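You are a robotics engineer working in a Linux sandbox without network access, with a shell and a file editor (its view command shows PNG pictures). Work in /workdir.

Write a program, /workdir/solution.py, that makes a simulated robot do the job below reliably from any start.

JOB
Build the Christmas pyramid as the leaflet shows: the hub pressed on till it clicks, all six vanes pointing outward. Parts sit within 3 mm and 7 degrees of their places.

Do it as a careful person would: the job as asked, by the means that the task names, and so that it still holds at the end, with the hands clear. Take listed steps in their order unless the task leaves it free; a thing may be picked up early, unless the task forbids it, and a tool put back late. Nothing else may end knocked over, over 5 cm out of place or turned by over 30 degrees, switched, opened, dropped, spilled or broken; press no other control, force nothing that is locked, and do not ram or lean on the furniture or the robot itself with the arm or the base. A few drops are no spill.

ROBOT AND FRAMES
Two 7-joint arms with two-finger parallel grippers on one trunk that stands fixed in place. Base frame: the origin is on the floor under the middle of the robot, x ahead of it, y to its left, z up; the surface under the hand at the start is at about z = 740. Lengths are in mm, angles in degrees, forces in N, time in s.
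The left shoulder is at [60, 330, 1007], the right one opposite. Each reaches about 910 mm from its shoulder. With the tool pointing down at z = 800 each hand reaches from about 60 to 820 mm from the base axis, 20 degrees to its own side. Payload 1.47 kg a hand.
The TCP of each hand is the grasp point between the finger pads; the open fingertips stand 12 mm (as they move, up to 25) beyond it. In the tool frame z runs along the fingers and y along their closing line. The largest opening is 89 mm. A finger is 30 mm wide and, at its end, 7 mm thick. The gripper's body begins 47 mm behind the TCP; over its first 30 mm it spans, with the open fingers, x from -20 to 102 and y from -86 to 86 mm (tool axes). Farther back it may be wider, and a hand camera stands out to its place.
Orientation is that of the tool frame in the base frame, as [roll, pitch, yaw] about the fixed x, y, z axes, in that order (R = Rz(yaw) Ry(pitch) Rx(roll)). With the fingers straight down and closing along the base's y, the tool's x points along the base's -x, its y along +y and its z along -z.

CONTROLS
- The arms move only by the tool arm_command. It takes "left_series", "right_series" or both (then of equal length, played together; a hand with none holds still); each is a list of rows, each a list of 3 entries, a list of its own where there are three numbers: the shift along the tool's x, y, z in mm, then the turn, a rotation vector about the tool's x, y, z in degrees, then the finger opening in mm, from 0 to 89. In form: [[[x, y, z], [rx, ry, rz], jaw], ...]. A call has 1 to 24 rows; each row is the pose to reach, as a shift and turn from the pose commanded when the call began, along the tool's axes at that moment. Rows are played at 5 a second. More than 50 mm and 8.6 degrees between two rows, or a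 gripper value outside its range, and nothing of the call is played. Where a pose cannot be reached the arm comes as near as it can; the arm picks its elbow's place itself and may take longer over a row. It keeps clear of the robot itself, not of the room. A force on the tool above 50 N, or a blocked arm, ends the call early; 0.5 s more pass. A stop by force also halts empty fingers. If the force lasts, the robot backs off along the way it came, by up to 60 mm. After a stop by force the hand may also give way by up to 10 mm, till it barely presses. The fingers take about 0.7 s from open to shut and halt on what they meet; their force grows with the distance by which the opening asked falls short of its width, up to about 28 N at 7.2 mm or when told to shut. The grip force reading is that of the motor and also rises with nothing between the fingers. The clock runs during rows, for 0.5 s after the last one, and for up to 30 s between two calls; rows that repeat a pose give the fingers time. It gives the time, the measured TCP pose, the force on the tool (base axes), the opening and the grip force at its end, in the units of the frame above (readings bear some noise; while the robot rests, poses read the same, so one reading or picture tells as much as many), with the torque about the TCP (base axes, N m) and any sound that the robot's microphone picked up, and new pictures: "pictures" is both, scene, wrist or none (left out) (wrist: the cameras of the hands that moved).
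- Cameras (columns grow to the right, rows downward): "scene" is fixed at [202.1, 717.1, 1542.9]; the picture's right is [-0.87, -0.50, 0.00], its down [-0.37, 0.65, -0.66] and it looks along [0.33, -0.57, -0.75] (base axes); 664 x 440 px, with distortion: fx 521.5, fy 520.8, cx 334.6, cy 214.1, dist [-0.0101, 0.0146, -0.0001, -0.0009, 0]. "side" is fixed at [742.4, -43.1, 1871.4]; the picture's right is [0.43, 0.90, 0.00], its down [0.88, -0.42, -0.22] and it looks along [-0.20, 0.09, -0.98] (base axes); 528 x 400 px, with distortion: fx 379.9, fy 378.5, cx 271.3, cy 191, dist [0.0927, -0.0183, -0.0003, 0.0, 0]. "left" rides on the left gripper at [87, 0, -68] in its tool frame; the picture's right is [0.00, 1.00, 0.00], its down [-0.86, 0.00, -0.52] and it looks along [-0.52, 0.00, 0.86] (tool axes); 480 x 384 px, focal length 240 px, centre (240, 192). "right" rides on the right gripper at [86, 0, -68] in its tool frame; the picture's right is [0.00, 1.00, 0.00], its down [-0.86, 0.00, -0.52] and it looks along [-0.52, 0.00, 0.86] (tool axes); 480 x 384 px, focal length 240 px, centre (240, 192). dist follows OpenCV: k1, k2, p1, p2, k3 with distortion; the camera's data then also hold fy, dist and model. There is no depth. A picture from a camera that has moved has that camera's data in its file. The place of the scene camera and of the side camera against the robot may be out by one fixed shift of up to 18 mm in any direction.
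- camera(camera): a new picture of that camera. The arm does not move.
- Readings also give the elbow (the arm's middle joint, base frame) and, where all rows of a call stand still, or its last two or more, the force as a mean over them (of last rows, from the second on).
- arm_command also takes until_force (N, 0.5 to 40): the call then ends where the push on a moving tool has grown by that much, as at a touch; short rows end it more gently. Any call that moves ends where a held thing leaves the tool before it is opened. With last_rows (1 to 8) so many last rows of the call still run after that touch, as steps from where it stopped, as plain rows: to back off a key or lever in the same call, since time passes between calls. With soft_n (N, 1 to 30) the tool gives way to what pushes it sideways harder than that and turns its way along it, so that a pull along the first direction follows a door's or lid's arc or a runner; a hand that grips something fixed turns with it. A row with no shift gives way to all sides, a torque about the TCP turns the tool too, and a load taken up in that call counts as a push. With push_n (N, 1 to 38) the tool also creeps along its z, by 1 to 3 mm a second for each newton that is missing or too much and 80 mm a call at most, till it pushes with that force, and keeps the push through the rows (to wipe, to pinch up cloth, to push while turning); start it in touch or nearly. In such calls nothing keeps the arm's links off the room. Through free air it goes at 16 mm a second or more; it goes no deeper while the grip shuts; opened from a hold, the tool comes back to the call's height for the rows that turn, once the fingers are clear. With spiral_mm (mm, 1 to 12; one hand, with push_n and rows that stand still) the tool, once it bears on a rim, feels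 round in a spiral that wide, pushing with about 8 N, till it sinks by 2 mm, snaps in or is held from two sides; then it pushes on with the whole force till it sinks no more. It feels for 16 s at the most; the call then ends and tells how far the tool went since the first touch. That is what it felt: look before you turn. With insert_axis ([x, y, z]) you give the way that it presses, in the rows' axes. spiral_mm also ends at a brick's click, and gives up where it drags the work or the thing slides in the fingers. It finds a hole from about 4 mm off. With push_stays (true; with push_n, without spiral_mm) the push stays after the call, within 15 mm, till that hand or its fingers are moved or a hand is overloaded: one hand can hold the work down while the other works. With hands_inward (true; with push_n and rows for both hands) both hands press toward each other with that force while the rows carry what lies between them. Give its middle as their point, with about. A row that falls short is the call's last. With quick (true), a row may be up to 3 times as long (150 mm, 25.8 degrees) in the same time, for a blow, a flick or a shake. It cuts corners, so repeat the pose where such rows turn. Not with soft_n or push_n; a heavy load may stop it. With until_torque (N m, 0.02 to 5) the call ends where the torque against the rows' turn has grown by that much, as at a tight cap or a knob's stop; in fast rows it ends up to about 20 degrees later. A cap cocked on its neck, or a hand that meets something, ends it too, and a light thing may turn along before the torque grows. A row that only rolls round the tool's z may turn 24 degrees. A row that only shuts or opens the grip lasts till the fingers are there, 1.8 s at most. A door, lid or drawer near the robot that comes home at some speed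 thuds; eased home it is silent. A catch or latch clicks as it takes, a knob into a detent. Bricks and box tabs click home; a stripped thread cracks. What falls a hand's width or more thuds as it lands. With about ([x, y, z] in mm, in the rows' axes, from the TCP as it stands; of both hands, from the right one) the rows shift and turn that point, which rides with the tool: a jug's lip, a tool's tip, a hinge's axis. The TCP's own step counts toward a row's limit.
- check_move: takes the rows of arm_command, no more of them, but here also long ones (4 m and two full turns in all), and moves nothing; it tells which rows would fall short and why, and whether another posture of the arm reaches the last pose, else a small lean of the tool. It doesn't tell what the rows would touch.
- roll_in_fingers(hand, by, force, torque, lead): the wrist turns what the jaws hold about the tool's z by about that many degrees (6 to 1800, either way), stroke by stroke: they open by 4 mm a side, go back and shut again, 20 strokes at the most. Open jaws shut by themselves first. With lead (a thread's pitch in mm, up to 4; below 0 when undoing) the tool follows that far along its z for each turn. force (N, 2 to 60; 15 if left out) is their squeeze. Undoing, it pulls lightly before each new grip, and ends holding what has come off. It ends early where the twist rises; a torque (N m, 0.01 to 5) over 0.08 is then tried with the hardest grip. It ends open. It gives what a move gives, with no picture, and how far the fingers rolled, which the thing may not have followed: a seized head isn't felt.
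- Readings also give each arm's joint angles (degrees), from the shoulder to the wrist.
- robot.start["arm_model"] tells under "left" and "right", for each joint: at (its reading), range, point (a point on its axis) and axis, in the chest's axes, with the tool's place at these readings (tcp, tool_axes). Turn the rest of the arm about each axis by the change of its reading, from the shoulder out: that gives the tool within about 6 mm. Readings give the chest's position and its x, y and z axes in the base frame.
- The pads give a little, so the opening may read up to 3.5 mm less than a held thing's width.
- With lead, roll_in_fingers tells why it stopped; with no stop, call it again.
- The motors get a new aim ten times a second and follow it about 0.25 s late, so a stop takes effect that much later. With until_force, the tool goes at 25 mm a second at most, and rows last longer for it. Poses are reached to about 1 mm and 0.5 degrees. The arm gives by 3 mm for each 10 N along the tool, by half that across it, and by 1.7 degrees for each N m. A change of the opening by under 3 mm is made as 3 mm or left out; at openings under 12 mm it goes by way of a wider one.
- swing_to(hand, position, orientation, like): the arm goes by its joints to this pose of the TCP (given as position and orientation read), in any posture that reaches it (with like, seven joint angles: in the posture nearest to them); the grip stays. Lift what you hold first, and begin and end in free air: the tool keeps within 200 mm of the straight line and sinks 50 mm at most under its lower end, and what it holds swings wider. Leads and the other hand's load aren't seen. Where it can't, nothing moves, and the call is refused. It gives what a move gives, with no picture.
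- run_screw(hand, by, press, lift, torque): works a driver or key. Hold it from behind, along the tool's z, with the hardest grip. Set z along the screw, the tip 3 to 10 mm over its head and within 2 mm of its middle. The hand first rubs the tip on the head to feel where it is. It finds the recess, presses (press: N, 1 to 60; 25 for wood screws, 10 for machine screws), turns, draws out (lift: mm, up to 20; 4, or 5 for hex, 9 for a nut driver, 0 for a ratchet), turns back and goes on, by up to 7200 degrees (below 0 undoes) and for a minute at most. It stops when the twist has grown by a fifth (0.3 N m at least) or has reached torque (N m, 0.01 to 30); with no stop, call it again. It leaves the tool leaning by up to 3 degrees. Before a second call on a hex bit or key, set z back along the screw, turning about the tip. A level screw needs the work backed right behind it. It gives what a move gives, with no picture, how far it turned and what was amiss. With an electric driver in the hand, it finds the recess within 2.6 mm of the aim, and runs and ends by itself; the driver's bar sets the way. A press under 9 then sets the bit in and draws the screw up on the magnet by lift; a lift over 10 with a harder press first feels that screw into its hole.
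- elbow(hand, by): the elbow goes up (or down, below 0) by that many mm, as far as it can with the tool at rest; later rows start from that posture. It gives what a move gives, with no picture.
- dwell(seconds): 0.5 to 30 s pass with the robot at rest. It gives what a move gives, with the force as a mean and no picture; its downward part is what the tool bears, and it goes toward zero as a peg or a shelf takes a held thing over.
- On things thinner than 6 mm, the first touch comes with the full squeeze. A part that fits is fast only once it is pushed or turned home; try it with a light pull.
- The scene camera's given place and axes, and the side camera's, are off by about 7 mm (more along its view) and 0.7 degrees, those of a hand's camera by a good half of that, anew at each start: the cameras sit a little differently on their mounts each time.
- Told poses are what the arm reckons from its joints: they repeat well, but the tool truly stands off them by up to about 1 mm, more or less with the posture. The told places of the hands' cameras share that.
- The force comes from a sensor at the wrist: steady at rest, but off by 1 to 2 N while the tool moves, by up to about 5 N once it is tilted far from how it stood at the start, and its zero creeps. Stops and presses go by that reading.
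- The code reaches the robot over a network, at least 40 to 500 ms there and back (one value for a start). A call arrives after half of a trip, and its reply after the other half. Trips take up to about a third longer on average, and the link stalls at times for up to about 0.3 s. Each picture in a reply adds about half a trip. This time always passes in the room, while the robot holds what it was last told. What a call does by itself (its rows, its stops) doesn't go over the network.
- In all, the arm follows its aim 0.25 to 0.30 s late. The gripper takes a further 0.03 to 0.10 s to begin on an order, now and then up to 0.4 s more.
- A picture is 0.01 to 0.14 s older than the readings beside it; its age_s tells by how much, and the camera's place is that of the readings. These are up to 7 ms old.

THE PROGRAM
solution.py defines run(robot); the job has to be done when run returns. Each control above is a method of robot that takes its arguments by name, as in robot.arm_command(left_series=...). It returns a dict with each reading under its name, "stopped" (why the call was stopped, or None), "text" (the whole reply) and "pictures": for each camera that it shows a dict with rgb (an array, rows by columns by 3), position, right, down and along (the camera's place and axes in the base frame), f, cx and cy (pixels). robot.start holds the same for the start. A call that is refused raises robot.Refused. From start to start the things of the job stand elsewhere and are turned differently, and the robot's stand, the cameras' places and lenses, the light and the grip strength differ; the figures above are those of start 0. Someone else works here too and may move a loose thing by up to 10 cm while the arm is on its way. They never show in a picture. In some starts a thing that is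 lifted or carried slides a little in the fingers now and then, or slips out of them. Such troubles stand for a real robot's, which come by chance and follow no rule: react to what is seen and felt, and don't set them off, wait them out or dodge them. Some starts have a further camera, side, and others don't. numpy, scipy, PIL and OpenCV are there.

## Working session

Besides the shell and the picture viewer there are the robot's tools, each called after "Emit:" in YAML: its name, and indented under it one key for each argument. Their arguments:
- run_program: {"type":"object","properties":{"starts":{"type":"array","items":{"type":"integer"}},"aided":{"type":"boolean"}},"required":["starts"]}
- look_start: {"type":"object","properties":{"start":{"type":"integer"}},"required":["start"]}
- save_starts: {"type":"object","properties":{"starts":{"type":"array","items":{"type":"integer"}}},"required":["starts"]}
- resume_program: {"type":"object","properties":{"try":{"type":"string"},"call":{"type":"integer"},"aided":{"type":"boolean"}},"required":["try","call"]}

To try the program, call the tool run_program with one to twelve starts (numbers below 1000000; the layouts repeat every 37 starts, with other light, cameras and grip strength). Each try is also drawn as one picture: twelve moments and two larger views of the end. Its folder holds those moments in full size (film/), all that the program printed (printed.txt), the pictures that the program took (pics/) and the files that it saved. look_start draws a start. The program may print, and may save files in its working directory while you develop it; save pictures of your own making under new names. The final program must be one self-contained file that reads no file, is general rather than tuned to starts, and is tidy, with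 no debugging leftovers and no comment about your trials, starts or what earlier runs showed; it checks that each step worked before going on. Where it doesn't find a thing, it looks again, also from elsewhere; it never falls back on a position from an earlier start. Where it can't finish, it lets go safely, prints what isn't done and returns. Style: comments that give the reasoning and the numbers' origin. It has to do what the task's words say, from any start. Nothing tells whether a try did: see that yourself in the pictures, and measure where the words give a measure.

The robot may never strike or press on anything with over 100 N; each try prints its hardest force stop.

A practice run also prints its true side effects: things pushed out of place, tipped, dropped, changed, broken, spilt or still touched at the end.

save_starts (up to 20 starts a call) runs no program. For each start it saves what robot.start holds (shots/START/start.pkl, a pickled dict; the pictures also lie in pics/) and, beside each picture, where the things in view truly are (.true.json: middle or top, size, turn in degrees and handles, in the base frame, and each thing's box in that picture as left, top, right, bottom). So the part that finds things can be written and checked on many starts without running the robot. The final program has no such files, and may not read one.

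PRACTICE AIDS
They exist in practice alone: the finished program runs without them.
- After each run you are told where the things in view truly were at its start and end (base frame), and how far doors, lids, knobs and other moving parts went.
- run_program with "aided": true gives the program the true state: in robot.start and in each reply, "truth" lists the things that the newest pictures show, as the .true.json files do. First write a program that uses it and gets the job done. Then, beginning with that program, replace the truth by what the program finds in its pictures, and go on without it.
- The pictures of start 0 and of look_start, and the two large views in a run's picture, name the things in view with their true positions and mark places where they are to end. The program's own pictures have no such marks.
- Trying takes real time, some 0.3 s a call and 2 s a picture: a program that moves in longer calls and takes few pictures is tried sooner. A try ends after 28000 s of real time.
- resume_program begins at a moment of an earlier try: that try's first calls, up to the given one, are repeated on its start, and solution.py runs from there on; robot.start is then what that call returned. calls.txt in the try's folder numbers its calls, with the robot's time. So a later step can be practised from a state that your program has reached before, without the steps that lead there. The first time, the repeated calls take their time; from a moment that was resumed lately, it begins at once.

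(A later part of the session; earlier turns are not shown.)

Emit:
run_program:
  starts: [175,147,148,150,151,152,153,154,155,156,157,158]

```text
start 175: the program ran to its end; ended at 1728 s after 1100 calls; force stops 0; side effects: none; picture: runs/029_start175/film.png
truly, at the start (base frame, mm): pyramid base middle [497.0, -35.0, 760.0], turned -91.0 degrees; platter spindle middle [536.0, 306.0, 833.0], turned -123.0 degrees; little fir middle [356.0, 350.0, 770.0], turned -58.0 degrees; little fir middle [332.0, 74.0, 770.0], turned 31.0 degrees; little fir middle [633.0, -72.0, 770.0], turned -26.0 degrees; turned post middle [473.0, 210.0, 822.0], turned -90.0 degrees; turned post middle [473.0, 150.0, 822.0], turned -90.0 degrees; red bridge bar middle [329.0, -75.0, 748.0], turned -87.0 degrees; red candle middle [363.0, 270.0, 781.0], turned -90.0 degrees; red candle middle [363.0, 210.0, 781.0], turned -90.0 degrees; red candle middle [363.0, 150.0, 781.0], turned -90.0 degrees; red candle middle [418.0, 270.0, 781.0], turned -90.0 degrees; wooden vane middle [424.0, -200.0, 760.0], turned -148.0 degrees; wooden vane middle [518.0, -257.0, 768.0], turned -90.0 degrees; wooden vane middle [629.0, -453.0, 749.0], turned -110.0 degrees; wooden vane middle [396.0, -407.0, 749.0], turned 63.0 degrees
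truly, at the end (base frame, mm): pyramid base middle [497.0, -35.0, 760.0], turned -91.0 degrees; platter spindle middle [497.0, -35.0, 839.0], turned -151.0 degrees; little fir middle [480.0, -63.0, 801.0], turned 166.0 degrees; little fir middle [530.0, -36.0, 801.0], turned -29.0 degrees; little fir middle [481.0, -6.0, 801.0], turned 145.0 degrees; turned post middle [496.0, -109.0, 824.0], turned -175.0 degrees; turned post middle [499.0, 39.0, 824.0], turned -109.0 degrees; red bridge bar middle [497.0, -35.0, 892.0], turned -91.0 degrees; red candle middle [435.0, 31.0, 802.0], turned 82.0 degrees; red candle middle [560.0, -101.0, 802.0], turned -77.0 degrees; red candle middle [562.0, 27.0, 802.0], turned -84.0 degrees; red candle middle [432.0, -97.0, 802.0], turned -124.0 degrees; wooden vane middle [549.0, -68.0, 956.0], turned -33.0 degrees; wooden vane middle [551.0, -8.0, 956.0], turned 27.0 degrees; wooden vane middle [445.0, -2.0, 956.0], turned 147.0 degrees; wooden vane middle [442.0, -63.0, 956.0], turned -153.0 degrees
The pyramid is built.

start 147: the program ran to its end; ended at 1997 s after 1175 calls; force stops 0; side effects: none; picture: runs/029_start147/film.png
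truly, at the start (base frame, mm): pyramid base middle [461.0, -74.0, 760.0], turned 88.0 degrees; platter spindle middle [530.0, 150.0, 838.0], turned -87.0 degrees; little fir middle [389.0, 286.0, 770.0], turned -74.0 degrees; little fir middle [572.0, 332.0, 770.0], turned -140.0 degrees; little fir middle [237.0, 192.0, 770.0], turned 153.0 degrees; turned post middle [443.0, 146.0, 822.0], turned -87.0 degrees; turned post middle [446.0, 86.0, 822.0], turned -87.0 degrees; red bridge bar middle [244.0, -33.0, 748.0], turned -84.0 degrees; red candle middle [330.0, 201.0, 781.0], turned -87.0 degrees; red candle middle [333.0, 141.0, 781.0], turned -87.0 degrees; red candle middle [336.0, 81.0, 781.0], turned -87.0 degrees; red candle middle [385.0, 203.0, 781.0], turned -87.0 degrees; wooden vane middle [362.0, -216.0, 749.0], turned 169.0 degrees; wooden vane middle [544.0, -228.0, 749.0], turned -34.0 degrees; wooden vane middle [267.0, -383.0, 749.0], turned -145.0 degrees; wooden vane middle [266.0, -463.0, 749.0], turned 33.0 degrees
truly, at the end (base frame, mm): pyramid base middle [464.0, -77.0, 760.0], turned 90.0 degrees; platter spindle middle [467.0, -76.0, 839.0], turned -161.0 degrees; little fir middle [444.0, -102.0, 802.0], turned 165.0 degrees; little fir middle [455.0, -45.0, 801.0], turned 75.0 degrees; little fir middle [498.0, -83.0, 800.0], turned 103.0 degrees; turned post middle [463.0, -151.0, 824.0], turned -144.0 degrees; turned post middle [462.0, -3.0, 824.0], turned -94.0 degrees; red bridge bar middle [470.0, -76.0, 892.0], turned -83.0 degrees; red candle middle [401.0, -142.0, 802.0], turned -105.0 degrees; red candle middle [400.0, -14.0, 802.0], turned 55.0 degrees; red candle middle [528.0, -13.0, 802.0], turned -42.0 degrees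; red candle middle [529.0, -141.0, 802.0], turned -68.0 degrees; wooden vane middle [425.0, -36.0, 957.0], turned 140.0 degrees; wooden vane middle [414.0, -95.0, 958.0], turned -160.0 degrees; wooden vane middle [461.0, -135.0, 957.0], turned -101.0 degrees; wooden vane middle [483.0, -15.0, 955.0], turned 80.0 degrees
Trying again: the hub is not where it was.
Trying again: something is no longer where it was.
Trying again: the vane has slid, and the other hand needs a new way to it.
The pyramid is built.

start 148: the program ran to its end; ended at 1635 s after 1137 calls; force stops 0; side effects: none; picture: runs/029_start148/film.png
truly, at the start (base frame, mm): pyramid base middle [608.0, 77.0, 760.0], turned -94.0 degrees; platter spindle middle [617.0, 450.0, 833.0], turned -9.0 degrees; little fir middle [476.0, 123.0, 770.0], turned 63.0 degrees; little fir middle [627.0, 207.0, 751.0], turned 178.0 degrees; little fir middle [432.0, 195.0, 770.0], turned -3.0 degrees; turned post middle [527.0, 342.0, 822.0], turned -94.0 degrees; turned post middle [523.0, 282.0, 822.0], turned -94.0 degrees; red bridge bar middle [423.0, 50.0, 748.0], turned -90.0 degrees; red candle middle [422.0, 410.0, 781.0], turned -94.0 degrees; red candle middle [418.0, 350.0, 781.0], turned -94.0 degrees; red candle middle [413.0, 290.0, 781.0], turned -94.0 degrees; red candle middle [477.0, 406.0, 781.0], turned -94.0 degrees; wooden vane middle [426.0, -116.0, 749.0], turned 72.0 degrees; wooden vane middle [368.0, -41.0, 749.0], turned 84.0 degrees; wooden vane middle [635.0, -110.0, 760.0], turned -129.0 degrees; wooden vane middle [585.0, -360.0, 760.0], turned 28.0 degrees
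truly, at the end (base frame, mm): pyramid base middle [608.0, 77.0, 760.0], turned -94.0 degrees; platter spindle middle [608.0, 77.0, 839.0], turned -35.0 degrees; little fir middle [640.0, 75.0, 801.0], turned 179.0 degrees; little fir middle [589.0, 50.0, 801.0], turned -145.0 degrees; little fir middle [594.0, 107.0, 801.0], turned -75.0 degrees; turned post middle [603.0, 4.0, 824.0], turned 169.0 degrees; turned post middle [613.0, 151.0, 824.0], turned -90.0 degrees; red bridge bar middle [608.0, 77.0, 892.0], turned -94.0 degrees; red candle middle [548.0, 145.0, 802.0], turned 98.0 degrees; red candle middle [668.0, 9.0, 802.0], turned -18.0 degrees; red candle middle [540.0, 18.0, 802.0], turned -172.0 degrees; red candle middle [676.0, 137.0, 802.0], turned -3.0 degrees; wooden vane middle [552.0, 52.0, 956.0], turned -155.0 degrees; wooden vane middle [558.0, 113.0, 956.0], turned 145.0 degrees; wooden vane middle [658.0, 43.0, 956.0], turned -35.0 degrees; wooden vane middle [663.0, 103.0, 956.0], turned 25.0 degrees
Trying again: the fir could not be brought to a seat as it was held.
The pyramid is built.

start 150: the program ran to its end; ended at 1489 s after 1025 calls; force stops 0; side effects: none; picture: runs/029_start150/film.png
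truly, at the start (base frame, mm): pyramid base middle [538.0, -6.0, 760.0], turned 158.0 degrees; platter spindle middle [644.0, 280.0, 833.0], turned 78.0 degrees; little fir middle [357.0, -134.0, 770.0], turned -145.0 degrees; little fir middle [347.0, 374.0, 770.0], turned -14.0 degrees; little fir middle [710.0, 190.0, 770.0], turned -10.0 degrees; turned post middle [483.0, 236.0, 822.0], turned -95.0 degrees; turned post middle [478.0, 176.0, 822.0], turned -95.0 degrees; red bridge bar middle [328.0, 32.0, 748.0], turned -64.0 degrees; red candle middle [379.0, 305.0, 781.0], turned -95.0 degrees; red candle middle [374.0, 245.0, 781.0], turned -95.0 degrees; red candle middle [368.0, 185.0, 781.0], turned -95.0 degrees; red candle middle [434.0, 300.0, 781.0], turned -95.0 degrees; wooden vane middle [453.0, -257.0, 768.0], turned -90.0 degrees; wooden vane middle [676.0, -417.0, 749.0], turned -171.0 degrees; wooden vane middle [583.0, -257.0, 768.0], turned -90.0 degrees; wooden vane middle [347.0, -404.0, 749.0], turned -136.0 degrees
truly, at the end (base frame, mm): pyramid base middle [538.0, -6.0, 760.0], turned 158.0 degrees; platter spindle middle [538.0, -6.0, 839.0], turned 38.0 degrees; little fir middle [558.0, -32.0, 801.0], turned 138.0 degrees; little fir middle [550.0, 24.0, 801.0], turned 37.0 degrees; little fir middle [506.0, -11.0, 801.0], turned 27.0 degrees; turned post middle [469.0, 21.0, 824.0], turned -128.0 degrees; turned post middle [607.0, -34.0, 824.0], turned -47.0 degrees; red bridge bar middle [538.0, -6.0, 892.0], turned -22.0 degrees; red candle middle [455.0, -42.0, 802.0], turned -126.0 degrees; red candle middle [502.0, 77.0, 802.0], turned -15.0 degrees; red candle middle [574.0, -89.0, 802.0], turned -143.0 degrees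; red candle middle [621.0, 29.0, 802.0], turned -46.0 degrees; wooden vane middle [595.0, -26.0, 956.0], turned -20.0 degrees; wooden vane middle [527.0, 55.0, 956.0], turned 100.0 degrees; wooden vane middle [585.0, 34.0, 956.0], turned 40.0 degrees; wooden vane middle [491.0, -46.0, 956.0], turned -140.0 degrees
The pyramid is built.

start 151: the program ran to its end; ended at 2196 s after 1177 calls; force stops 0; side effects: none; picture: runs/029_start151/film.png
truly, at the start (base frame, mm): pyramid base middle [645.0, 13.0, 760.0], turned -111.0 degrees; platter spindle middle [787.0, 311.0, 833.0], turned 58.0 degrees; little fir middle [448.0, 414.0, 770.0], turned 149.0 degrees; little fir middle [423.0, 215.0, 751.0], turned -108.0 degrees; little fir middle [671.0, 387.0, 770.0], turned 0.0 degrees; turned post middle [623.0, 260.0, 822.0], turned -90.0 degrees; turned post middle [623.0, 200.0, 822.0], turned -90.0 degrees; red bridge bar middle [469.0, 50.0, 748.0], turned -79.0 degrees; red candle middle [513.0, 320.0, 781.0], turned -90.0 degrees; red candle middle [513.0, 260.0, 781.0], turned -90.0 degrees; red candle middle [513.0, 200.0, 781.0], turned -90.0 degrees; red candle middle [568.0, 320.0, 781.0], turned -90.0 degrees; wooden vane middle [737.0, -144.0, 756.0], turned 173.0 degrees; wooden vane middle [460.0, -331.0, 749.0], turned 123.0 degrees; wooden vane middle [549.0, -233.0, 750.0], turned -102.0 degrees; wooden vane middle [478.0, -236.0, 749.0], turned -20.0 degrees
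truly, at the end (base frame, mm): pyramid base middle [645.0, 13.0, 760.0], turned -111.0 degrees; platter spindle middle [646.0, 13.0, 839.0], turned -54.0 degrees; little fir middle [676.0, 0.0, 801.0], turned 174.0 degrees; little fir middle [619.0, -7.0, 801.0], turned 129.0 degrees; little fir middle [642.0, 45.0, 801.0], turned -20.0 degrees; turned post middle [618.0, -56.0, 824.0], turned -164.0 degrees; turned post middle [672.0, 82.0, 824.0], turned -159.0 degrees; red bridge bar middle [646.0, 13.0, 892.0], turned -112.0 degrees; red candle middle [563.0, -23.0, 802.0], turned -159.0 degrees; red candle middle [728.0, 49.0, 802.0], turned 87.0 degrees; red candle middle [682.0, -70.0, 802.0], turned 33.0 degrees; red candle middle [609.0, 96.0, 802.0], turned 144.0 degrees; wooden vane middle [675.0, 67.0, 956.0], turned 62.0 degrees; wooden vane middle [617.0, -41.0, 956.0], turned -118.0 degrees; wooden vane middle [679.0, -39.0, 956.0], turned -58.0 degrees; wooden vane middle [614.0, 65.0, 956.0], turned 122.0 degrees
Trying again: the spindle is not where it was.
Trying again: the fingers met something on their way to the spindle.
The pyramid is built.

start 152: the program ran to its end; ended at 1606 s after 1092 calls; force stops 0; side effects: none; picture: runs/029_start152/film.png
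truly, at the start (base frame, mm): pyramid base middle [660.0, -16.0, 760.0], turned -13.0 degrees; platter spindle middle [707.0, 204.0, 838.0], turned -89.0 degrees; little fir middle [546.0, 376.0, 770.0], turned -33.0 degrees; little fir middle [471.0, 325.0, 770.0], turned -147.0 degrees; little fir middle [811.0, 241.0, 770.0], turned -77.0 degrees; turned post middle [620.0, 202.0, 822.0], turned -89.0 degrees; turned post middle [621.0, 142.0, 822.0], turned -89.0 degrees; red bridge bar middle [471.0, -29.0, 748.0], turned 87.0 degrees; red candle middle [508.0, 260.0, 781.0], turned -89.0 degrees; red candle middle [510.0, 200.0, 781.0], turned -89.0 degrees; red candle middle [511.0, 140.0, 781.0], turned -89.0 degrees; red candle middle [563.0, 261.0, 781.0], turned -89.0 degrees; wooden vane middle [439.0, -313.0, 749.0], turned 96.0 degrees; wooden vane middle [744.0, -302.0, 760.0], turned -170.0 degrees; wooden vane middle [918.0, -332.0, 749.0], turned -45.0 degrees; wooden vane middle [541.0, -264.0, 749.0], turned 75.0 degrees
truly, at the end (base frame, mm): pyramid base middle [660.0, -16.0, 760.0], turned -13.0 degrees; platter spindle middle [660.0, -17.0, 839.0], turned -75.0 degrees; little fir middle [668.0, 15.0, 801.0], turned -64.0 degrees; little fir middle [683.0, -40.0, 801.0], turned -76.0 degrees; little fir middle [629.0, -25.0, 801.0], turned -93.0 degrees; turned post middle [588.0, 0.0, 824.0], turned -120.0 degrees; turned post middle [732.0, -33.0, 824.0], turned -144.0 degrees; red bridge bar middle [661.0, -17.0, 892.0], turned -13.0 degrees; red candle middle [584.0, -64.0, 802.0], turned 126.0 degrees; red candle middle [708.0, -93.0, 802.0], turned -117.0 degrees; red candle middle [612.0, 60.0, 802.0], turned -67.0 degrees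; wooden vane middle [616.0, -59.0, 956.0], turned -137.0 degrees; wooden vane middle [674.0, -77.0, 956.0], turned -77.0 degrees; wooden vane middle [602.0, 1.0, 956.0], turned 163.0 degrees; wooden vane middle [647.0, 43.0, 956.0], turned 103.0 degrees; wooden vane middle [719.0, -34.0, 956.0], turned -17.0 degrees
The pyramid is built.

start 153: the program ran to its end; ended at 1659 s after 1094 calls; force stops 0; side effects: none; picture: runs/029_start153/film.png
truly, at the start (base frame, mm): pyramid base middle [627.0, -30.0, 760.0], turned -21.0 degrees; platter spindle middle [582.0, 393.0, 833.0], turned 81.0 degrees; little fir middle [477.0, 379.0, 770.0], turned 152.0 degrees; little fir middle [816.0, 230.0, 770.0], turned -2.0 degrees; little fir middle [623.0, 270.0, 780.0], turned -90.0 degrees; turned post middle [623.0, 210.0, 822.0], turned -90.0 degrees; turned post middle [623.0, 150.0, 822.0], turned -90.0 degrees; red bridge bar middle [438.0, 13.0, 748.0], turned -95.0 degrees; red candle middle [513.0, 270.0, 781.0], turned -90.0 degrees; red candle middle [513.0, 210.0, 781.0], turned -90.0 degrees; red candle middle [513.0, 150.0, 781.0], turned -90.0 degrees; red candle middle [568.0, 270.0, 781.0], turned -90.0 degrees; wooden vane middle [579.0, -192.0, 749.0], turned -10.0 degrees; wooden vane middle [753.0, -262.0, 760.0], turned -175.0 degrees; wooden vane middle [479.0, -345.0, 749.0], turned -132.0 degrees; wooden vane middle [577.0, -321.0, 760.0], turned 29.0 degrees
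truly, at the end (base frame, mm): pyramid base middle [627.0, -30.0, 760.0], turned -21.0 degrees; platter spindle middle [627.0, -30.0, 839.0], turned -80.0 degrees; little fir middle [648.0, -55.0, 801.0], turned -163.0 degrees; little fir middle [595.0, -35.0, 801.0], turned -7.0 degrees; little fir middle [638.0, 1.0, 801.0], turned -133.0 degrees; turned post middle [558.0, -4.0, 824.0], turned -113.0 degrees; turned post middle [696.0, -56.0, 824.0], turned -94.0 degrees; red bridge bar middle [628.0, -30.0, 892.0], turned -21.0 degrees; red candle middle [544.0, -67.0, 802.0], turned 147.0 degrees; red candle middle [590.0, 53.0, 802.0], turned 122.0 degrees; red candle middle [664.0, -112.0, 802.0], turned -112.0 degrees; red candle middle [709.0, 7.0, 802.0], turned 29.0 degrees; wooden vane middle [614.0, 30.0, 956.0], turned 102.0 degrees; wooden vane middle [640.0, -90.0, 956.0], turned -78.0 degrees; wooden vane middle [582.0, -72.0, 956.0], turned -138.0 degrees; wooden vane middle [672.0, 11.0, 956.0], turned 42.0 degrees
The pyramid is built.

start 154: the program ran to its end; ended at 1676 s after 1058 calls; force stops 0; side effects: none; picture: runs/029_start154/film.png
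truly, at the start (base frame, mm): pyramid base middle [654.0, -28.0, 760.0], turned -86.0 degrees; platter spindle middle [586.0, 436.0, 833.0], turned 56.0 degrees; little fir middle [458.0, 54.0, 770.0], turned 22.0 degrees; little fir middle [383.0, 260.0, 751.0], turned -85.0 degrees; little fir middle [385.0, 154.0, 770.0], turned 178.0 degrees; turned post middle [573.0, 260.0, 822.0], turned -90.0 degrees; turned post middle [573.0, 200.0, 822.0], turned -90.0 degrees; red bridge bar middle [413.0, -97.0, 748.0], turned -69.0 degrees; red candle middle [463.0, 320.0, 781.0], turned -90.0 degrees; red candle middle [463.0, 260.0, 781.0], turned -90.0 degrees; red candle middle [463.0, 200.0, 781.0], turned -90.0 degrees; red candle middle [518.0, 320.0, 781.0], turned -90.0 degrees; wooden vane middle [553.0, -207.0, 768.0], turned -90.0 degrees; wooden vane middle [618.0, -207.0, 768.0], turned -90.0 degrees; wooden vane middle [683.0, -207.0, 768.0], turned -90.0 degrees; wooden vane middle [484.0, -308.0, 749.0], turned -97.0 degrees
truly, at the end (base frame, mm): pyramid base middle [654.0, -28.0, 760.0], turned -86.0 degrees; platter spindle middle [654.0, -28.0, 839.0], turned -30.0 degrees; little fir middle [687.0, -28.0, 801.0], turned -60.0 degrees; little fir middle [638.0, 1.0, 801.0], turned 19.0 degrees; little fir middle [638.0, -56.0, 801.0], turned -99.0 degrees; turned post middle [649.0, 46.0, 824.0], turned -110.0 degrees; turned post middle [659.0, -102.0, 824.0], turned -46.0 degrees; red bridge bar middle [654.0, -28.0, 892.0], turned -86.0 degrees; red candle middle [594.0, -96.0, 802.0], turned 89.0 degrees; red candle middle [586.0, 31.0, 802.0], turned 170.0 degrees; red candle middle [722.0, -88.0, 802.0], turned -20.0 degrees;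 red candle middle [714.0, 40.0, 802.0], turned 18.0 degrees; wooden vane middle [706.0, -61.0, 956.0], turned -33.0 degrees; wooden vane middle [709.0, 0.0, 956.0], turned 27.0 degrees; wooden vane middle [651.0, -89.0, 956.0], turned -93.0 degrees; wooden vane middle [603.0, 6.0, 956.0], turned 147.0 degrees
The pyramid is built.

start 155: the program ran to its end; ended at 1734 s after 1099 calls; force stops 0; side effects: none; picture: runs/029_start155/film.png
truly, at the start (base frame, mm): pyramid base middle [602.0, 113.0, 760.0], turned -86.0 degrees; platter spindle middle [687.0, 509.0, 833.0], turned -122.0 degrees; little fir middle [422.0, 470.0, 770.0], turned 168.0 degrees; little fir middle [605.0, 261.0, 770.0], turned -75.0 degrees; little fir middle [755.0, 202.0, 770.0], turned -31.0 degrees; turned post middle [636.0, 394.0, 822.0], turned -91.0 degrees; turned post middle [636.0, 334.0, 822.0], turned -91.0 degrees; red bridge bar middle [396.0, 333.0, 748.0], turned 102.0 degrees; red candle middle [527.0, 455.0, 781.0], turned -91.0 degrees; red candle middle [526.0, 395.0, 781.0], turned -91.0 degrees; red candle middle [526.0, 335.0, 781.0], turned -91.0 degrees; red candle middle [582.0, 454.0, 781.0], turned -91.0 degrees; wooden vane middle [840.0, -202.0, 749.0], turned 112.0 degrees; wooden vane middle [461.0, 184.0, 749.0], turned -63.0 degrees; wooden vane middle [527.0, -59.0, 759.0], turned -157.0 degrees; wooden vane middle [421.0, -152.0, 749.0], turned 148.0 degrees
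truly, at the end (base frame, mm): pyramid base middle [602.0, 112.0, 760.0], turned -86.0 degrees; platter spindle middle [603.0, 112.0, 839.0], turned -144.0 degrees; little fir middle [583.0, 139.0, 801.0], turned -98.0 degrees; little fir middle [635.0, 116.0, 801.0], turned 41.0 degrees; little fir middle [589.0, 82.0, 801.0], turned -40.0 degrees; turned post middle [598.0, 186.0, 824.0], turned -104.0 degrees; turned post middle [607.0, 39.0, 824.0], turned -115.0 degrees; red bridge bar middle [603.0, 112.0, 892.0], turned 94.0 degrees; red candle middle [662.0, 180.0, 802.0], turned -97.0 degrees; red candle middle [543.0, 44.0, 802.0], turned 116.0 degrees; red candle middle [535.0, 172.0, 802.0], turned -135.0 degrees; red candle middle [670.0, 52.0, 802.0], turned -140.0 degrees; wooden vane middle [547.0, 137.0, 956.0], turned 156.0 degrees; wooden vane middle [553.0, 76.0, 956.0], turned -145.0 degrees; wooden vane middle [652.0, 148.0, 956.0], turned 35.0 degrees; wooden vane middle [597.0, 173.0, 956.0], turned 95.0 degrees
Trying again: the bar is not where it was.
Trying again: the vane could not be brought to a seat as it was held.
The pyramid is built.

start 156: the program ran to its end; ended at 1670 s after 1161 calls; force stops 0; side effects: none; picture: runs/029_start156/film.png
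truly, at the start (base frame, mm): pyramid base middle [622.0, 41.0, 760.0], turned -79.0 degrees; platter spindle middle [794.0, 314.0, 833.0], turned -156.0 degrees; little fir middle [619.0, 420.0, 770.0], turned 90.0 degrees; little fir middle [809.0, 191.0, 770.0], turned -124.0 degrees; little fir middle [623.0, 378.0, 770.0], turned 121.0 degrees; turned post middle [623.0, 260.0, 822.0], turned -90.0 degrees; turned post middle [623.0, 200.0, 822.0], turned -90.0 degrees; red bridge bar middle [440.0, 166.0, 748.0], turned -91.0 degrees; red candle middle [513.0, 320.0, 781.0], turned -90.0 degrees; red candle middle [513.0, 260.0, 781.0], turned -90.0 degrees; red candle middle [513.0, 200.0, 781.0], turned -90.0 degrees; red candle middle [568.0, 320.0, 781.0], turned -90.0 degrees; wooden vane middle [467.0, -273.0, 749.0], turned 13.0 degrees; wooden vane middle [799.0, 72.0, 749.0], turned -67.0 degrees; wooden vane middle [799.0, -103.0, 749.0], turned -60.0 degrees; wooden vane middle [492.0, -393.0, 749.0], turned 149.0 degrees
truly, at the end (base frame, mm): pyramid base middle [622.0, 41.0, 760.0], turned -79.0 degrees; platter spindle middle [622.0, 41.0, 839.0], turned -138.0 degrees; little fir middle [612.0, 10.0, 801.0], turned -142.0 degrees; little fir middle [600.0, 65.0, 801.0], turned -141.0 degrees; little fir middle [654.0, 48.0, 801.0], turned 101.0 degrees; turned post middle [607.0, 113.0, 824.0], turned -98.0 degrees; turned post middle [637.0, -32.0, 824.0], turned -112.0 degrees; red bridge bar middle [623.0, 41.0, 892.0], turned -79.0 degrees; red candle middle [547.0, 91.0, 802.0], turned 174.0 degrees; red candle middle [572.0, -35.0, 802.0], turned 105.0 degrees; red candle middle [698.0, -9.0, 802.0], turned 36.0 degrees; red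 candle middle [672.0, 116.0, 802.0], turned 87.0 degrees; wooden vane middle [635.0, -19.0, 956.0], turned -78.0 degrees; wooden vane middle [564.0, 60.0, 956.0], turned 162.0 degrees; wooden vane middle [681.0, 22.0, 956.0], turned -18.0 degrees; wooden vane middle [667.0, 82.0, 956.0], turned 42.0 degrees
Trying again: the bar has slipped out of the fingers.
The pyramid is built.

start 157: the program ran to its end; ended at 2090 s after 1073 calls; force stops 0; side effects: none; picture: runs/029_start157/film.png
truly, at the start (base frame, mm): pyramid base middle [485.0, 157.0, 760.0], turned -7.0 degrees; platter spindle middle [583.0, 531.0, 833.0], turned -68.0 degrees; little fir middle [352.0, 454.0, 770.0], turned -156.0 degrees; little fir middle [352.0, 346.0, 770.0], turned -116.0 degrees; little fir middle [654.0, 212.0, 770.0], turned -59.0 degrees; turned post middle [546.0, 410.0, 822.0], turned -81.0 degrees; turned post middle [556.0, 351.0, 822.0], turned -81.0 degrees; red bridge bar middle [330.0, 128.0, 748.0], turned 79.0 degrees; red candle middle [428.0, 452.0, 781.0], turned -81.0 degrees; red candle middle [438.0, 392.0, 781.0], turned -81.0 degrees; red candle middle [447.0, 333.0, 781.0], turned -81.0 degrees; red candle middle [482.0, 460.0, 781.0], turned -81.0 degrees; wooden vane middle [690.0, 100.0, 749.0], turned 85.0 degrees; wooden vane middle [379.0, -215.0, 749.0], turned 149.0 degrees; wooden vane middle [479.0, -97.0, 760.0], turned -33.0 degrees; wooden vane middle [434.0, -298.0, 749.0], turned 76.0 degrees
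truly, at the end (base frame, mm): pyramid base middle [485.0, 157.0, 760.0], turned -7.0 degrees; platter spindle middle [485.0, 157.0, 839.0], turned -68.0 degrees; little fir middle [489.0, 189.0, 801.0], turned -95.0 degrees; little fir middle [455.0, 144.0, 801.0], turned -140.0 degrees; little fir middle [511.0, 136.0, 801.0], turned -24.0 degrees; turned post middle [559.0, 148.0, 824.0], turned -124.0 degrees; turned post middle [412.0, 165.0, 824.0], turned -105.0 degrees; red bridge bar middle [486.0, 156.0, 892.0], turned -7.0 degrees; red candle middle [414.0, 100.0, 802.0], turned 150.0 degrees; red candle middle [428.0, 227.0, 802.0], turned -10.0 degrees; red candle middle [541.0, 86.0, 802.0], turned -169.0 degrees; red candle middle [556.0, 213.0, 802.0], turned -101.0 degrees; wooden vane middle [463.0, 214.0, 956.0], turned 112.0 degrees; wooden vane middle [524.0, 205.0, 956.0], turned 52.0 degrees; wooden vane middle [546.0, 148.0, 956.0], turned -8.0 degrees; wooden vane middle [425.0, 166.0, 956.0], turned 172.0 degrees
The pyramid is built.

start 158: the program ran to its end; ended at 1566 s after 1065 calls; force stops 0; side effects: none; picture: runs/029_start158/film.png
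truly, at the start (base frame, mm): pyramid base middle [560.0, 43.0, 760.0], turned 89.0 degrees; platter spindle middle [595.0, 427.0, 833.0], turned 113.0 degrees; little fir middle [408.0, 417.0, 770.0], turned 95.0 degrees; little fir middle [357.0, 142.0, 770.0], turned -138.0 degrees; little fir middle [719.0, 164.0, 770.0], turned -123.0 degrees; turned post middle [527.0, 284.0, 822.0], turned -88.0 degrees; turned post middle [529.0, 224.0, 822.0], turned -88.0 degrees; red bridge bar middle [409.0, -4.0, 748.0], turned -107.0 degrees; red candle middle [415.0, 340.0, 781.0], turned -88.0 degrees; red candle middle [417.0, 280.0, 781.0], turned -88.0 degrees; red candle middle [419.0, 220.0, 781.0], turned -88.0 degrees; red candle middle [470.0, 342.0, 781.0], turned -88.0 degrees; wooden vane middle [477.0, -229.0, 760.0], turned -37.0 degrees; wooden vane middle [814.0, -355.0, 749.0], turned -23.0 degrees; wooden vane middle [697.0, 33.0, 749.0], turned 104.0 degrees; wooden vane middle [362.0, -281.0, 749.0], turned -58.0 degrees
truly, at the end (base frame, mm): pyramid base middle [561.0, 43.0, 760.0], turned 89.0 degrees; platter spindle middle [561.0, 43.0, 839.0], turned 90.0 degrees; little fir middle [544.0, 71.0, 801.0], turned -145.0 degrees; little fir middle [544.0, 14.0, 801.0], turned 155.0 degrees; little fir middle [593.0, 43.0, 801.0], turned -76.0 degrees; turned post middle [561.0, 117.0, 824.0], turned -87.0 degrees; turned post middle [560.0, -31.0, 824.0], turned -111.0 degrees; red bridge bar middle [561.0, 43.0, 892.0], turned -90.0 degrees; red candle middle [497.0, 107.0, 802.0], turned 112.0 degrees; red candle middle [496.0, -20.0, 802.0], turned -152.0 degrees; red candle middle [624.0, -22.0, 802.0], turned -56.0 degrees; red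 candle middle [625.0, 106.0, 802.0], turned -109.0 degrees; wooden vane middle [613.0, 10.0, 956.0], turned -32.0 degrees; wooden vane middle [510.0, 76.0, 956.0], turned 148.0 degrees; wooden vane middle [564.0, 104.0, 956.0], turned 88.0 degrees; wooden vane middle [507.0, 15.0, 956.0], turned -152.0 degrees
The pyramid is built.
```

View /workdir/runs/029_start147/film.png

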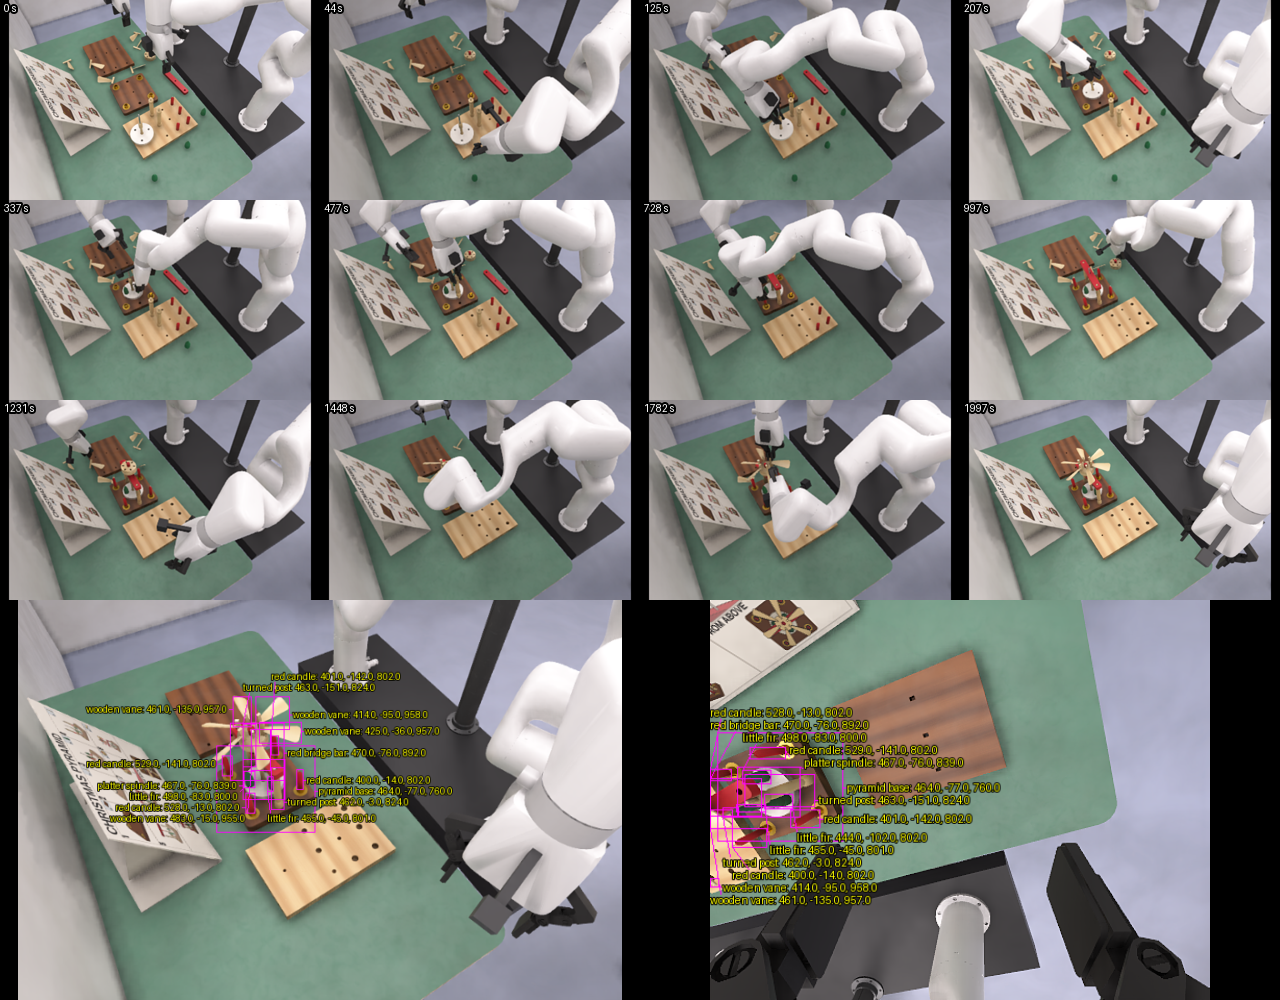

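```bash
cd /workdir; grep -l CRASH runs/029*/log.txt; ls runs/029_start147; grep -n -i "bar\|again" runs/029_start147/log.txt | head -60
```

```text
calls.txt
film
film.png
log.txt
pics
printed.txt
rec.pkl
solution.py
states.pkl
113:330 bar t=586 cpu 185 1.3 lw28l-15t15(0.2,0.7)-lw28l-15t15(0.2,0.4) [243. -34. 748.] tilt 1
114:335 confirm bar merit 0.92 moved 2.2
116:338 confirm bar merit 0.89 moved 1.7
```

```bash
cd /workdir && sed -n '108,330p' runs/029_start147/log.txt | cut -c1-200
```

```text
319 work [0.92 0.72] slip [-0.2 -0.2 -0.2 -0.1 0.2 0. ] h 25.6
319 line_up off [ 0.4 -0.2 6.1] [-0.1 0.1 0. ]
322 lower to -2.0 got -0.2 [-0.3 0.8 4. ]
325 work [0.92 0.71] slip [-0.4 -0.3 -0.2 -0.2 0.1 0. ] h -0.2
330 seated merit 0.89 [ 0. -0.3 -0.4] [ 0.1 -0.1 0. ]
330 bar t=586 cpu 185 1.3 lw28l-15t15(0.2,0.7)-lw28l-15t15(0.2,0.4) [243. -34. 748.] tilt 1
335 confirm bar merit 0.92 moved 2.2
335 [0.91 0.51] [243.2 -33.6 747.8] tilt 3.1
338 confirm bar merit 0.89 moved 1.7
338 [0.92 0.5 ] [244.1 -33.9 748.1] tilt 2.5
341 reach_in short 0.8 [0.3 0.4 0.7]
342 pinch width 28.5 of 28.0 [-0.2 0.4 2.1]
346 held merit 0.87 [-0.2 -0.1 0.6 -1.2 -0.1 0.1] width 28.5
346 deliver 0.5 lw28l-15t16(0.0,0.0)-lw28l-15t15(0.0,0.5)
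355 host [0.87 0.9 0.88 0.89] [ 0.6 -0.3 0.1 -0.1 -0. 0. ] eye [ 233. -195. 112.]
364 peeks 4
368 work [0.92 0.92 0.84 0.89 0.88] slip [-0.2 -0.1 0.6 -0.6 -0.1 -0.2] h 68.3
368 line_up off [ 0.5 -0.4 12.8] [-0.8 -0.1 0.5]
373 work [0.92 0.93 0.84 0.89 0.9 ] slip [-0.2 -0.1 0.5 -1. -0.1 -0.1] h 56.2
373 line_up off [0.2 0.3 6.2] [ 0.6 0.1 -0.1]
376 lower to 29.0 got 29.1 [0.2 0.2 0.6]
379 work [0.93 0.91 0.84 0.89 0.91] slip [-0.1 -0.1 0.5 -0.6 -0. -0.1] h 29.3
379 line_up off [-0.6 0.3 4.7] [-0.2 0.3 -0. ]
384 work [0.93 0.92 0.84 0.91] slip [-0.2 -0.1 0.6 -0.6 -0.1 -0.1] h 24.9
384 line_up off [-0.3 0. 5.8] [ 0.3 0. -0. ]
387 lower to -2.0 got -0.6 [0.6 0.5 3.2]
390 work [0.93 0.92 0.84 0.89] slip [-0.1 -0.1 0.6 -0.4 -0.1 -0.1] h -0.6
395 seated merit 0.90 [-0.4 0.5 -0.7] [-0. 0. -0.1]
395 candle t=678 cpu 202 0.7 lw14l-15t15(0.1,0.2)-lw14l-15t15(0.1,0.5) [336. 81. 780.] tilt 0
400 confirm candle merit 0.81 moved 1.7
400 [0.89] [335.8 80.7 781.5] tilt 0.1
404 confirm candle merit 0.81 moved 1.3
404 [0.92] [335.6 80.8 781.2] tilt 0.1
407 reach_in short 0.5 [0.6 0.6 1.5]
408 pinch width 14.1 of 13.8 [0.5 0.5 1.4]
412 held merit 0.79 [-0.3 0.1 -0.4 0.4 0.6 -0.1] width 14.1
412 deliver 0.5 lw14l-15t15(0.0,0.0)-lw14l-15t15(0.0,0.5)
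415 host [0.9] [ 0.6 0.2 -0.3 -0.1 0. 0.1] eye [ -49. -278. 140.]
425 peeks 2
429 work [0.92 0.76] slip [-0.2 0.1 -0.5 -0.1 0.7 0.1] h 34.0
429 line_up off [-0.3 -0.1 12. ] [ 0.7 0.1 -0. ]
434 work [0.92 0.77] slip [-0.1 0.1 -0.5 0. 0.2 0. ] h 22.5
434 line_up off [ 0.3 -0.1 6. ] [-0.2 -0.7 -0. ]
437 lower to -2.0 got 0.4 [-1.6 1.9 6.9]
440 work [0.88 0.76] slip [-0.2 0. -0.6 0.1 0.1 -0. ] h 0.5
445 seated merit 0.84 [-0.2 -0.3 -0.3] [-0.3 -0. 0. ]
445 candle t=750 cpu 210 0.7 rw14l-15t15(0.1,0.2)-rw14l-15t15(0.1,0.5) [385. 203. 780.] tilt 0
452 confirm candle merit 0.75 moved 2.0
452 [0.88] [384.5 203.3 781.2] tilt 0.1
455 confirm candle merit 0.82 moved 0.2
455 [0.9] [384.4 203.2 781.3] tilt 0.1
458 reach_in short 0.6 [-0.2 -1.3 0.6]
459 pinch width 14.1 of 13.8 [-0.2 -1.3 0.7]
463 held merit 0.77 [-0.2 -0.1 -0.5 -0.3 0.8 0. ] width 14.1
463 deliver 0.5 rw14l-15t15(0.0,0.0)-rw14l-15t16(0.0,0.5)
468 host [0.84] [ 0.7 0.4 -0.1 -0. -0. -0.1] eye [ 44. 244. 201.]
478 peeks 2
482 work [0.73 0.83] slip [-0.1 0.1 -0.6 -0.5 1. 0.1] h 33.7
482 line_up off [-0.2 1.7 11.7] [ 0.5 0.2 -0. ]
487 work [0.74 0.83] slip [ 0.1 0.1 -0.6 -0.5 1.1 0.1] h 21.9
487 line_up off [-0.9 -1.1 5.4] [-0. 0.3 0. ]
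490 ! r touch
490 lower to -2.0 got 0.5 [-0.6 -1.5 1.2]
493 work [0.77 0.75] slip [-0.2 0. -0.6 -0.6 0.3 0.1] h 0.6
498 seated merit 0.84 [-0.7 0.5 0.2] [ 0.5 0.7 -0. ]
498 candle t=826 cpu 218 0.8 rw14l-15t15(0.1,0.1)-rw14l-15t15(0.1,0.6) [333. 141. 781.] tilt 0
503 confirm candle merit 0.79 moved 0.8
503 [0.88] [332.8 140.8 781.3] tilt 0.3
507 confirm candle merit 0.82 moved 0.5
507 [0.92] [332.7 140.7 781.2] tilt 0.4
510 reach_in short 0.8 [-0.2 -1.5 0.4]
511 pinch width 13.4 of 13.8 [-0.2 -1.5 0.6]
515 held merit 0.78 [-0.5 -0. -0.5 0.2 0.3 -0.1] width 13.4
515 deliver 0.6 rw14l-15t14(0.0,0.0)-rw14l-15t15(0.0,0.6)
519 host [0.77] [-0.9 0.3 -0.6 -0. -0. -0. ] eye [266. 97. 140.]
528 peeks 2
532 work [0.78 0.82] slip [-0.4 -0.1 -0.5 0.2 0.3 -0.1] h 34.9
532 line_up off [ 0. -0.6 12.9] [ 0.2 0.1 -0. ]
537 work [0.77 0.81] slip [-0.4 -0. -0.4 -0.1 0.5 -0. ] h 21.8
537 line_up off [-0.1 0.4 5.3] [0. 0.1 0. ]
540 lower to -2.0 got 0.4 [-0.8 -2.7 6.5]
543 work [0.72 0.75] slip [-0.4 -0.1 -0.5 0.2 0.1 -0.1] h 0.5
548 seated merit 0.79 [ 0.1 -0.9 1. ] [-1.3 0.4 -0. ]
548 candle t=898 cpu 227 1.0 rw14l-15t15(0.1,0.1)-rw14l-15t15(0.1,0.8) [330. 200. 781.] tilt 0
555 confirm candle merit 0.80 moved 0.4
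555 [0.89] [329.7 200.6 781.2] tilt 0.1
559 confirm candle merit 0.80 moved 0.8
559 [0.92] [329.6 200.4 781.4] tilt 0.0
562 reach_in short 0.6 [ 0.6 -1.6 0.2]
563 pinch width 14.1 of 13.8 [ 0.6 -1.6 0.2]
567 held merit 0.83 [-0.4 -0. -1.2 0.1 1. -0.1] width 14.1
567 deliver 1.0 rw14l-15t15(0.0,0.0)-rw14l-15t16(0.0,1.0)
580 peeks 2
584 work [0.89 0.85] slip [-0.2 0.1 -1.3 -0.3 1.1 0.1] h 33.7
584 line_up off [-0.3 -0.6 11.7] [0.8 0.3 0. ]
589 work [0.88 0.8 ] slip [-0.5 0. -1.2 -0.2 0.9 0. ] h 22.5
589 line_up off [ 0.2 -0.3 6. ] [-0.3 -0.4 0. ]
592 ! r touch
592 lower to -2.0 got 0.5 [ 0.1 -1.9 1. ]
595 work [0.85 0.74] slip [-0.4 -0. -1.3 -0.1 0.7 -0. ] h 0.6
600 seated merit 0.79 [-0.4 0.8 0.4] [ 0.6 -0.1 0. ]
600 hub t=978 cpu 241 0.6 lw64l-15t15(0.0,0.1)-lw64l-15t15(0.0,0.4) [ 266. -262. 763.] tilt 0
608 confirm hub merit 0.01 moved 8.3
608 MISHAP the hub is not where it was
608 search ['hub'] [ 265.75 -261.57 763.39]
612 refind base 0.54 500 [2.2 0.1]
612 rotor spindle 0.84 259 [2.2 5.2]
612 found; missing []
612 hub t=1000 cpu 274 1.1 lw64l15t15(0.1,0.6)-lw64l15t15(0.1,0.4) [ 269. -191. 761.] tilt 1
616 confirm hub merit 0.95 moved 1.6
616 [0.95 0.95 0.37 0.95] [ 269.4 -191.3 762.3] tilt 0.2
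620 confirm hub merit 0.95 moved 1.2
620 [0.96 0.96 0.36 0.96] [ 270.3 -191.4 762.9] tilt 0.1
623 reach_in short 0.9 [-0.2 0.2 0.7]
624 pinch width 64.0 of 63.8 [-0. 0.2 0.8]
628 held merit 0.96 [-0.4 -0. -0.4 0. 0. 0. ] width 64.0
628 deliver 0.4 lw64l15t15(0.0,0.0)-lw64l15t15(0.0,0.4)
638 rotor spindle 0.88 1648 [1.9 1.7]
638 host [0.94 0.87] [-1.9 1.1 0.2 -0.1 -0.1 -0.1] eye [ 173. -145. 57.]
648 peeks 4
652 work [0.95 0.91 0.95] slip [-0.3 -0. -0.4 0. 0. -0. ] h 29.0
652 line_up off [-0.2 0.6 11.3] [-0. 0.1 -0.2]
657 work [0.94 0.91 0.94] slip [-0.3 -0. -0.4 0. 0. -0. ] h 17.4
657 line_up off [ 0.2 -0.3 5.2] [-0.1 0.1 0.4]
660 lower to -2.0 got 1.2 [-0.1 0.5 4.8]
663 work [0.89 0.87 0.95] slip [-0.3 -0. -0.4 0. -0.1 -0. ] h 1.3
663 push 0.0 [0. 0. 0.]
664 push 0.1 [-0.2 0.1 2.5]
665 push 0.1 [0. 0.1 3.7]
666 push 0.3 [-0.7 -0.1 6.3]
667 push 0.3 [-0.6 -0.4 7.2]
668 push 0.4 [-0.5 -0.1 9.5]
669 push 0.4 [-0.5 -0.1 10.7]
670 push 0.5 [-0.4 -0.4 11.8]
671 push 0.9 [-0.1 -0.5 13.6]
672 ! l None snap
672 push 2.3 [-0.6 -0.3 13.8]
678 seated merit 0.93 [ 0.7 0.3 -0.1] [-0.1 -0.1 -0. ]
678 vane t=1123 cpu 285 1.8 rw9l-30t10(0.1,0.2)-rw9l-30t30(0.1,1.5) [ 551. -334. 761.] tilt 39
683 confirm vane merit 0.81 moved 3.7
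683 [0.92 0.88] [ 550.8 -334.3 760.2] tilt 41.8
683 review vane support 0.29 length 100
683 MISHAP something is no longer where it was
683 search ['vane'] [ 678.95 -427.91 744.42]
700 refind base 0.75 1241 [2.4 0.1]
700 rotor hub 0.82 164 [1.8 1.1]
700 rotor spindle 0.57 428 [11.2 3. ]
729 refind base 0.55 3756 [1.1 0. ]
729 rotor hub 0.95 1347 [1. 1.2]
729 rotor spindle 0.86 1301 [2.9 2.2]
729 found; missing []
729 vane t=1213 cpu 310 2.0 rw9l-60t18(0.2,0.2)-rw9l-60t60(0.2,1.6) [ 551. -334. 760.] tilt 42
733 confirm vane merit 0.88 moved 1.4
733 [0.89 0.85] [ 551. -334.6 759.8] tilt 39.9
737 confirm vane merit 0.77 moved 1.8
737 [0.87 0.81] [ 550.9 -334.1 759.8] tilt 40.0
740 reach_in short 0.8 [ 0.8 -2.2 -0.2]
741 pinch width 9.3 of 8.8 [ 0.9 -2.3 -0.2]
745 held merit 0.90 [ 0.4 -0. -0.4 1.1 0.8 0.6] width 9.3
745 deliver 1.1 rw9l-60t20(0.0,0.0)-rw9l-60t61(0.0,1.1)
754 rotor hub 0.96 1996 [0.7 0.2]
754 rotor spindle 0.91 1458 [3.3 0.1]
754 host [0.96] [-0.1 0. -0.1 -0.1 0.1 0. ] eye [161. 135. 106.]
761 work [0.96 0.86] slip [ 0.4 0.1 -0. 1.4 0.6 0.4] h 32.0
761 line_up off [ 0.7 0.8 12. ] [ 0.3 -0.6 -0.3]
766 work [0.96 0.83] slip [0.2 0.1 0.2 1.5 0.5 0.5] h 20.3
766 line_up off [-0.3 0.1 5.8] [-0.1 0.4 0.1]
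769 lower to -2.0 got 0.0 [ 1.3 -1.6 3.6]
772 work [0.88 0.84] slip [0.2 0. 0.2 1.5 0.7 0.5] h -0.1
777 seated merit 0.82 [0.1 0.2 0.1] [-0.5 2.7 0.7]
777 vane t=1288 cpu 331 4.3 rw9l-40t48(0.9,1.4)-rw9l-40t40(0.9,2.0) [ 677. -428. 751.] tilt 87
781 confirm vane merit 0.92 moved 2.5
781 [0.96 0.86] [ 678.6 -428.4 749.9] tilt 86.4
787 confirm vane merit 0.90 moved 1.5
787 [0.96 0.86] [ 677.7 -428.1 750.1] tilt 86.5
790 reach_in short 0.3 [ 1.3 -2.3 -0.4]
791 pinch width 9.0 of 8.8 [ 1.2 -2.4 -0.5]
795 held merit 0.88 [ 0.1 -0.1 0.1 0. 0.3 0.1] width 9.0
795 deliver 1.7 rw9l-40t47(0.0,0.0)-rw9l-40t40(0.0,1.7)
798 rotor hub 0.87 612 [1.2 0.5]
798 rotor spindle 0.87 477 [3.2 1.4]
798 host [0.91] [ 0. -0. 0. -0. 0. 0.8] eye [173. 63. 150.]
806 work [0.95 0.87] slip [ 0.2 0. 0.5 0.3 -0.6 -0.1] h 32.9
806 line_up off [ 0.2 2. 12.9] [ 1.2 -0. -0.1]
811 work [0.96 0.89] slip [-0.1 0. 0.3 0.3 0.8 -0.1] h 20.3
811 line_up off [ 0.3 -0.7 5.8] [-1.4 -0. 0.4]
814 lower to -2.0 got 0.2 [ 1.4 -2.2 2.8]
817 work [0.91 0.83] slip [ 0.1 -0.2 0.3 0.1 0.5 -0.3] h -0.2
822 seated merit 0.83 [0.3 0.2 0.6] [-0.2 3. 1. ]
822 vane t=1362 cpu 344 4.3 rw2l-170t39(1.0,0.6)=>lw9l0t0(0.2,1.0) [ 266. -463. 750.] tilt 86
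827 confirm vane merit 0.91 moved 0.4
827 [0.91 0.82] [ 266.1 -462.8 749.8] tilt 86.2
831 confirm vane merit 0.92 moved 1.0
831 [0.93 0.82] [ 266.3 -462.7 749.8] tilt 85.9
834 reach_in short 0.6 [ 0.6 -2.1 -0.2]
835 pinch width 2.6 of 2.4 [ 0.6 -2.4 0.3]
839 held merit 0.88 [ 0.3 0. -0. -0.1 0.4 0.2] width 2.6
839 deliver 2.7 rw2l-170t39(0.0,0.0)=>lw9l0t0(0.2,1.0)
850 held merit 0.79 [ 0.3 0.1 0.3 -0.2 0.5 0. ] width 2.6
854 taker sees 0.87 [ 0.3 -0.5 1. -0.2 -0.1 0. ]
857 reach_in short 0.4 [ 0.9 -0.4 0. ]
858 pinch width 9.0 of 8.8 [ 1.6 -0.4 0. ]
865 held merit 0.87 [-0.1 0.1 0.1 0. -0.3 0.1] width 9.0
865 deliver 0.8 lw9l0t94(0.0,0.0)-lw9l0t0(0.0,0.8)
869 rotor hub 0.92 762 [1.1 0.9]
869 rotor spindle 0.78 221 [2.6 1. ]
869 host [0.92] [-0.1 -0. 0.3 0. -0. 0.7] eye [ -34. -196. 250.]
879 peeks 2
883 work [0.95 0.81] slip [-0.4 -0. 0. -0.1 -0.2 -0. ] h 31.1
883 line_up off [ 0.7 0. 11.1] [-0.1 0.1 -0. ]
888 work [0.96 0.78] slip [-0.4 -0. -0. -0.2 0.1 -0.2] h 20.6
888 line_up off [-0.8 -0.9 6.1] [-0.4 0.1 0.1]
891 lower to -2.0 got 1.0 [0.3 0.4 4.6]
894 work [0.92 0.73] slip [-0.3 0. -0.1 -0.2 -0.3 -0.1] h 1.0
899 seated merit 0.56 [-0.3 -0.7 0.9] [-0.2 2.8 -0.3]
899 vane t=1482 cpu 370 4.7 lw9l100t15(0.4,0.6)=>rw2l40t64(1.1,1.0) [ 267. -383. 751.] tilt 86
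906 confirm vane merit 0.90 moved 1.5
906 [0.96 0.85] [ 267.2 -383. 750.1] tilt 86.5
909 reach_in short 0.3 [0.5 0. 0.6]
910 pinch width 9.3 of 8.8 [0.4 0. 0.3]
914 held merit 0.82 [ 0.2 0.1 0. -0.5 0.5 -0.2] width 9.3
914 deliver 3.3 lw9l100t15(0.0,0.0)=>rw2l30t60(1.0,0.9)
921 held merit 0.83 [ 0.1 0.3 0.5 -0.2 0. 0. ] width 9.3
```

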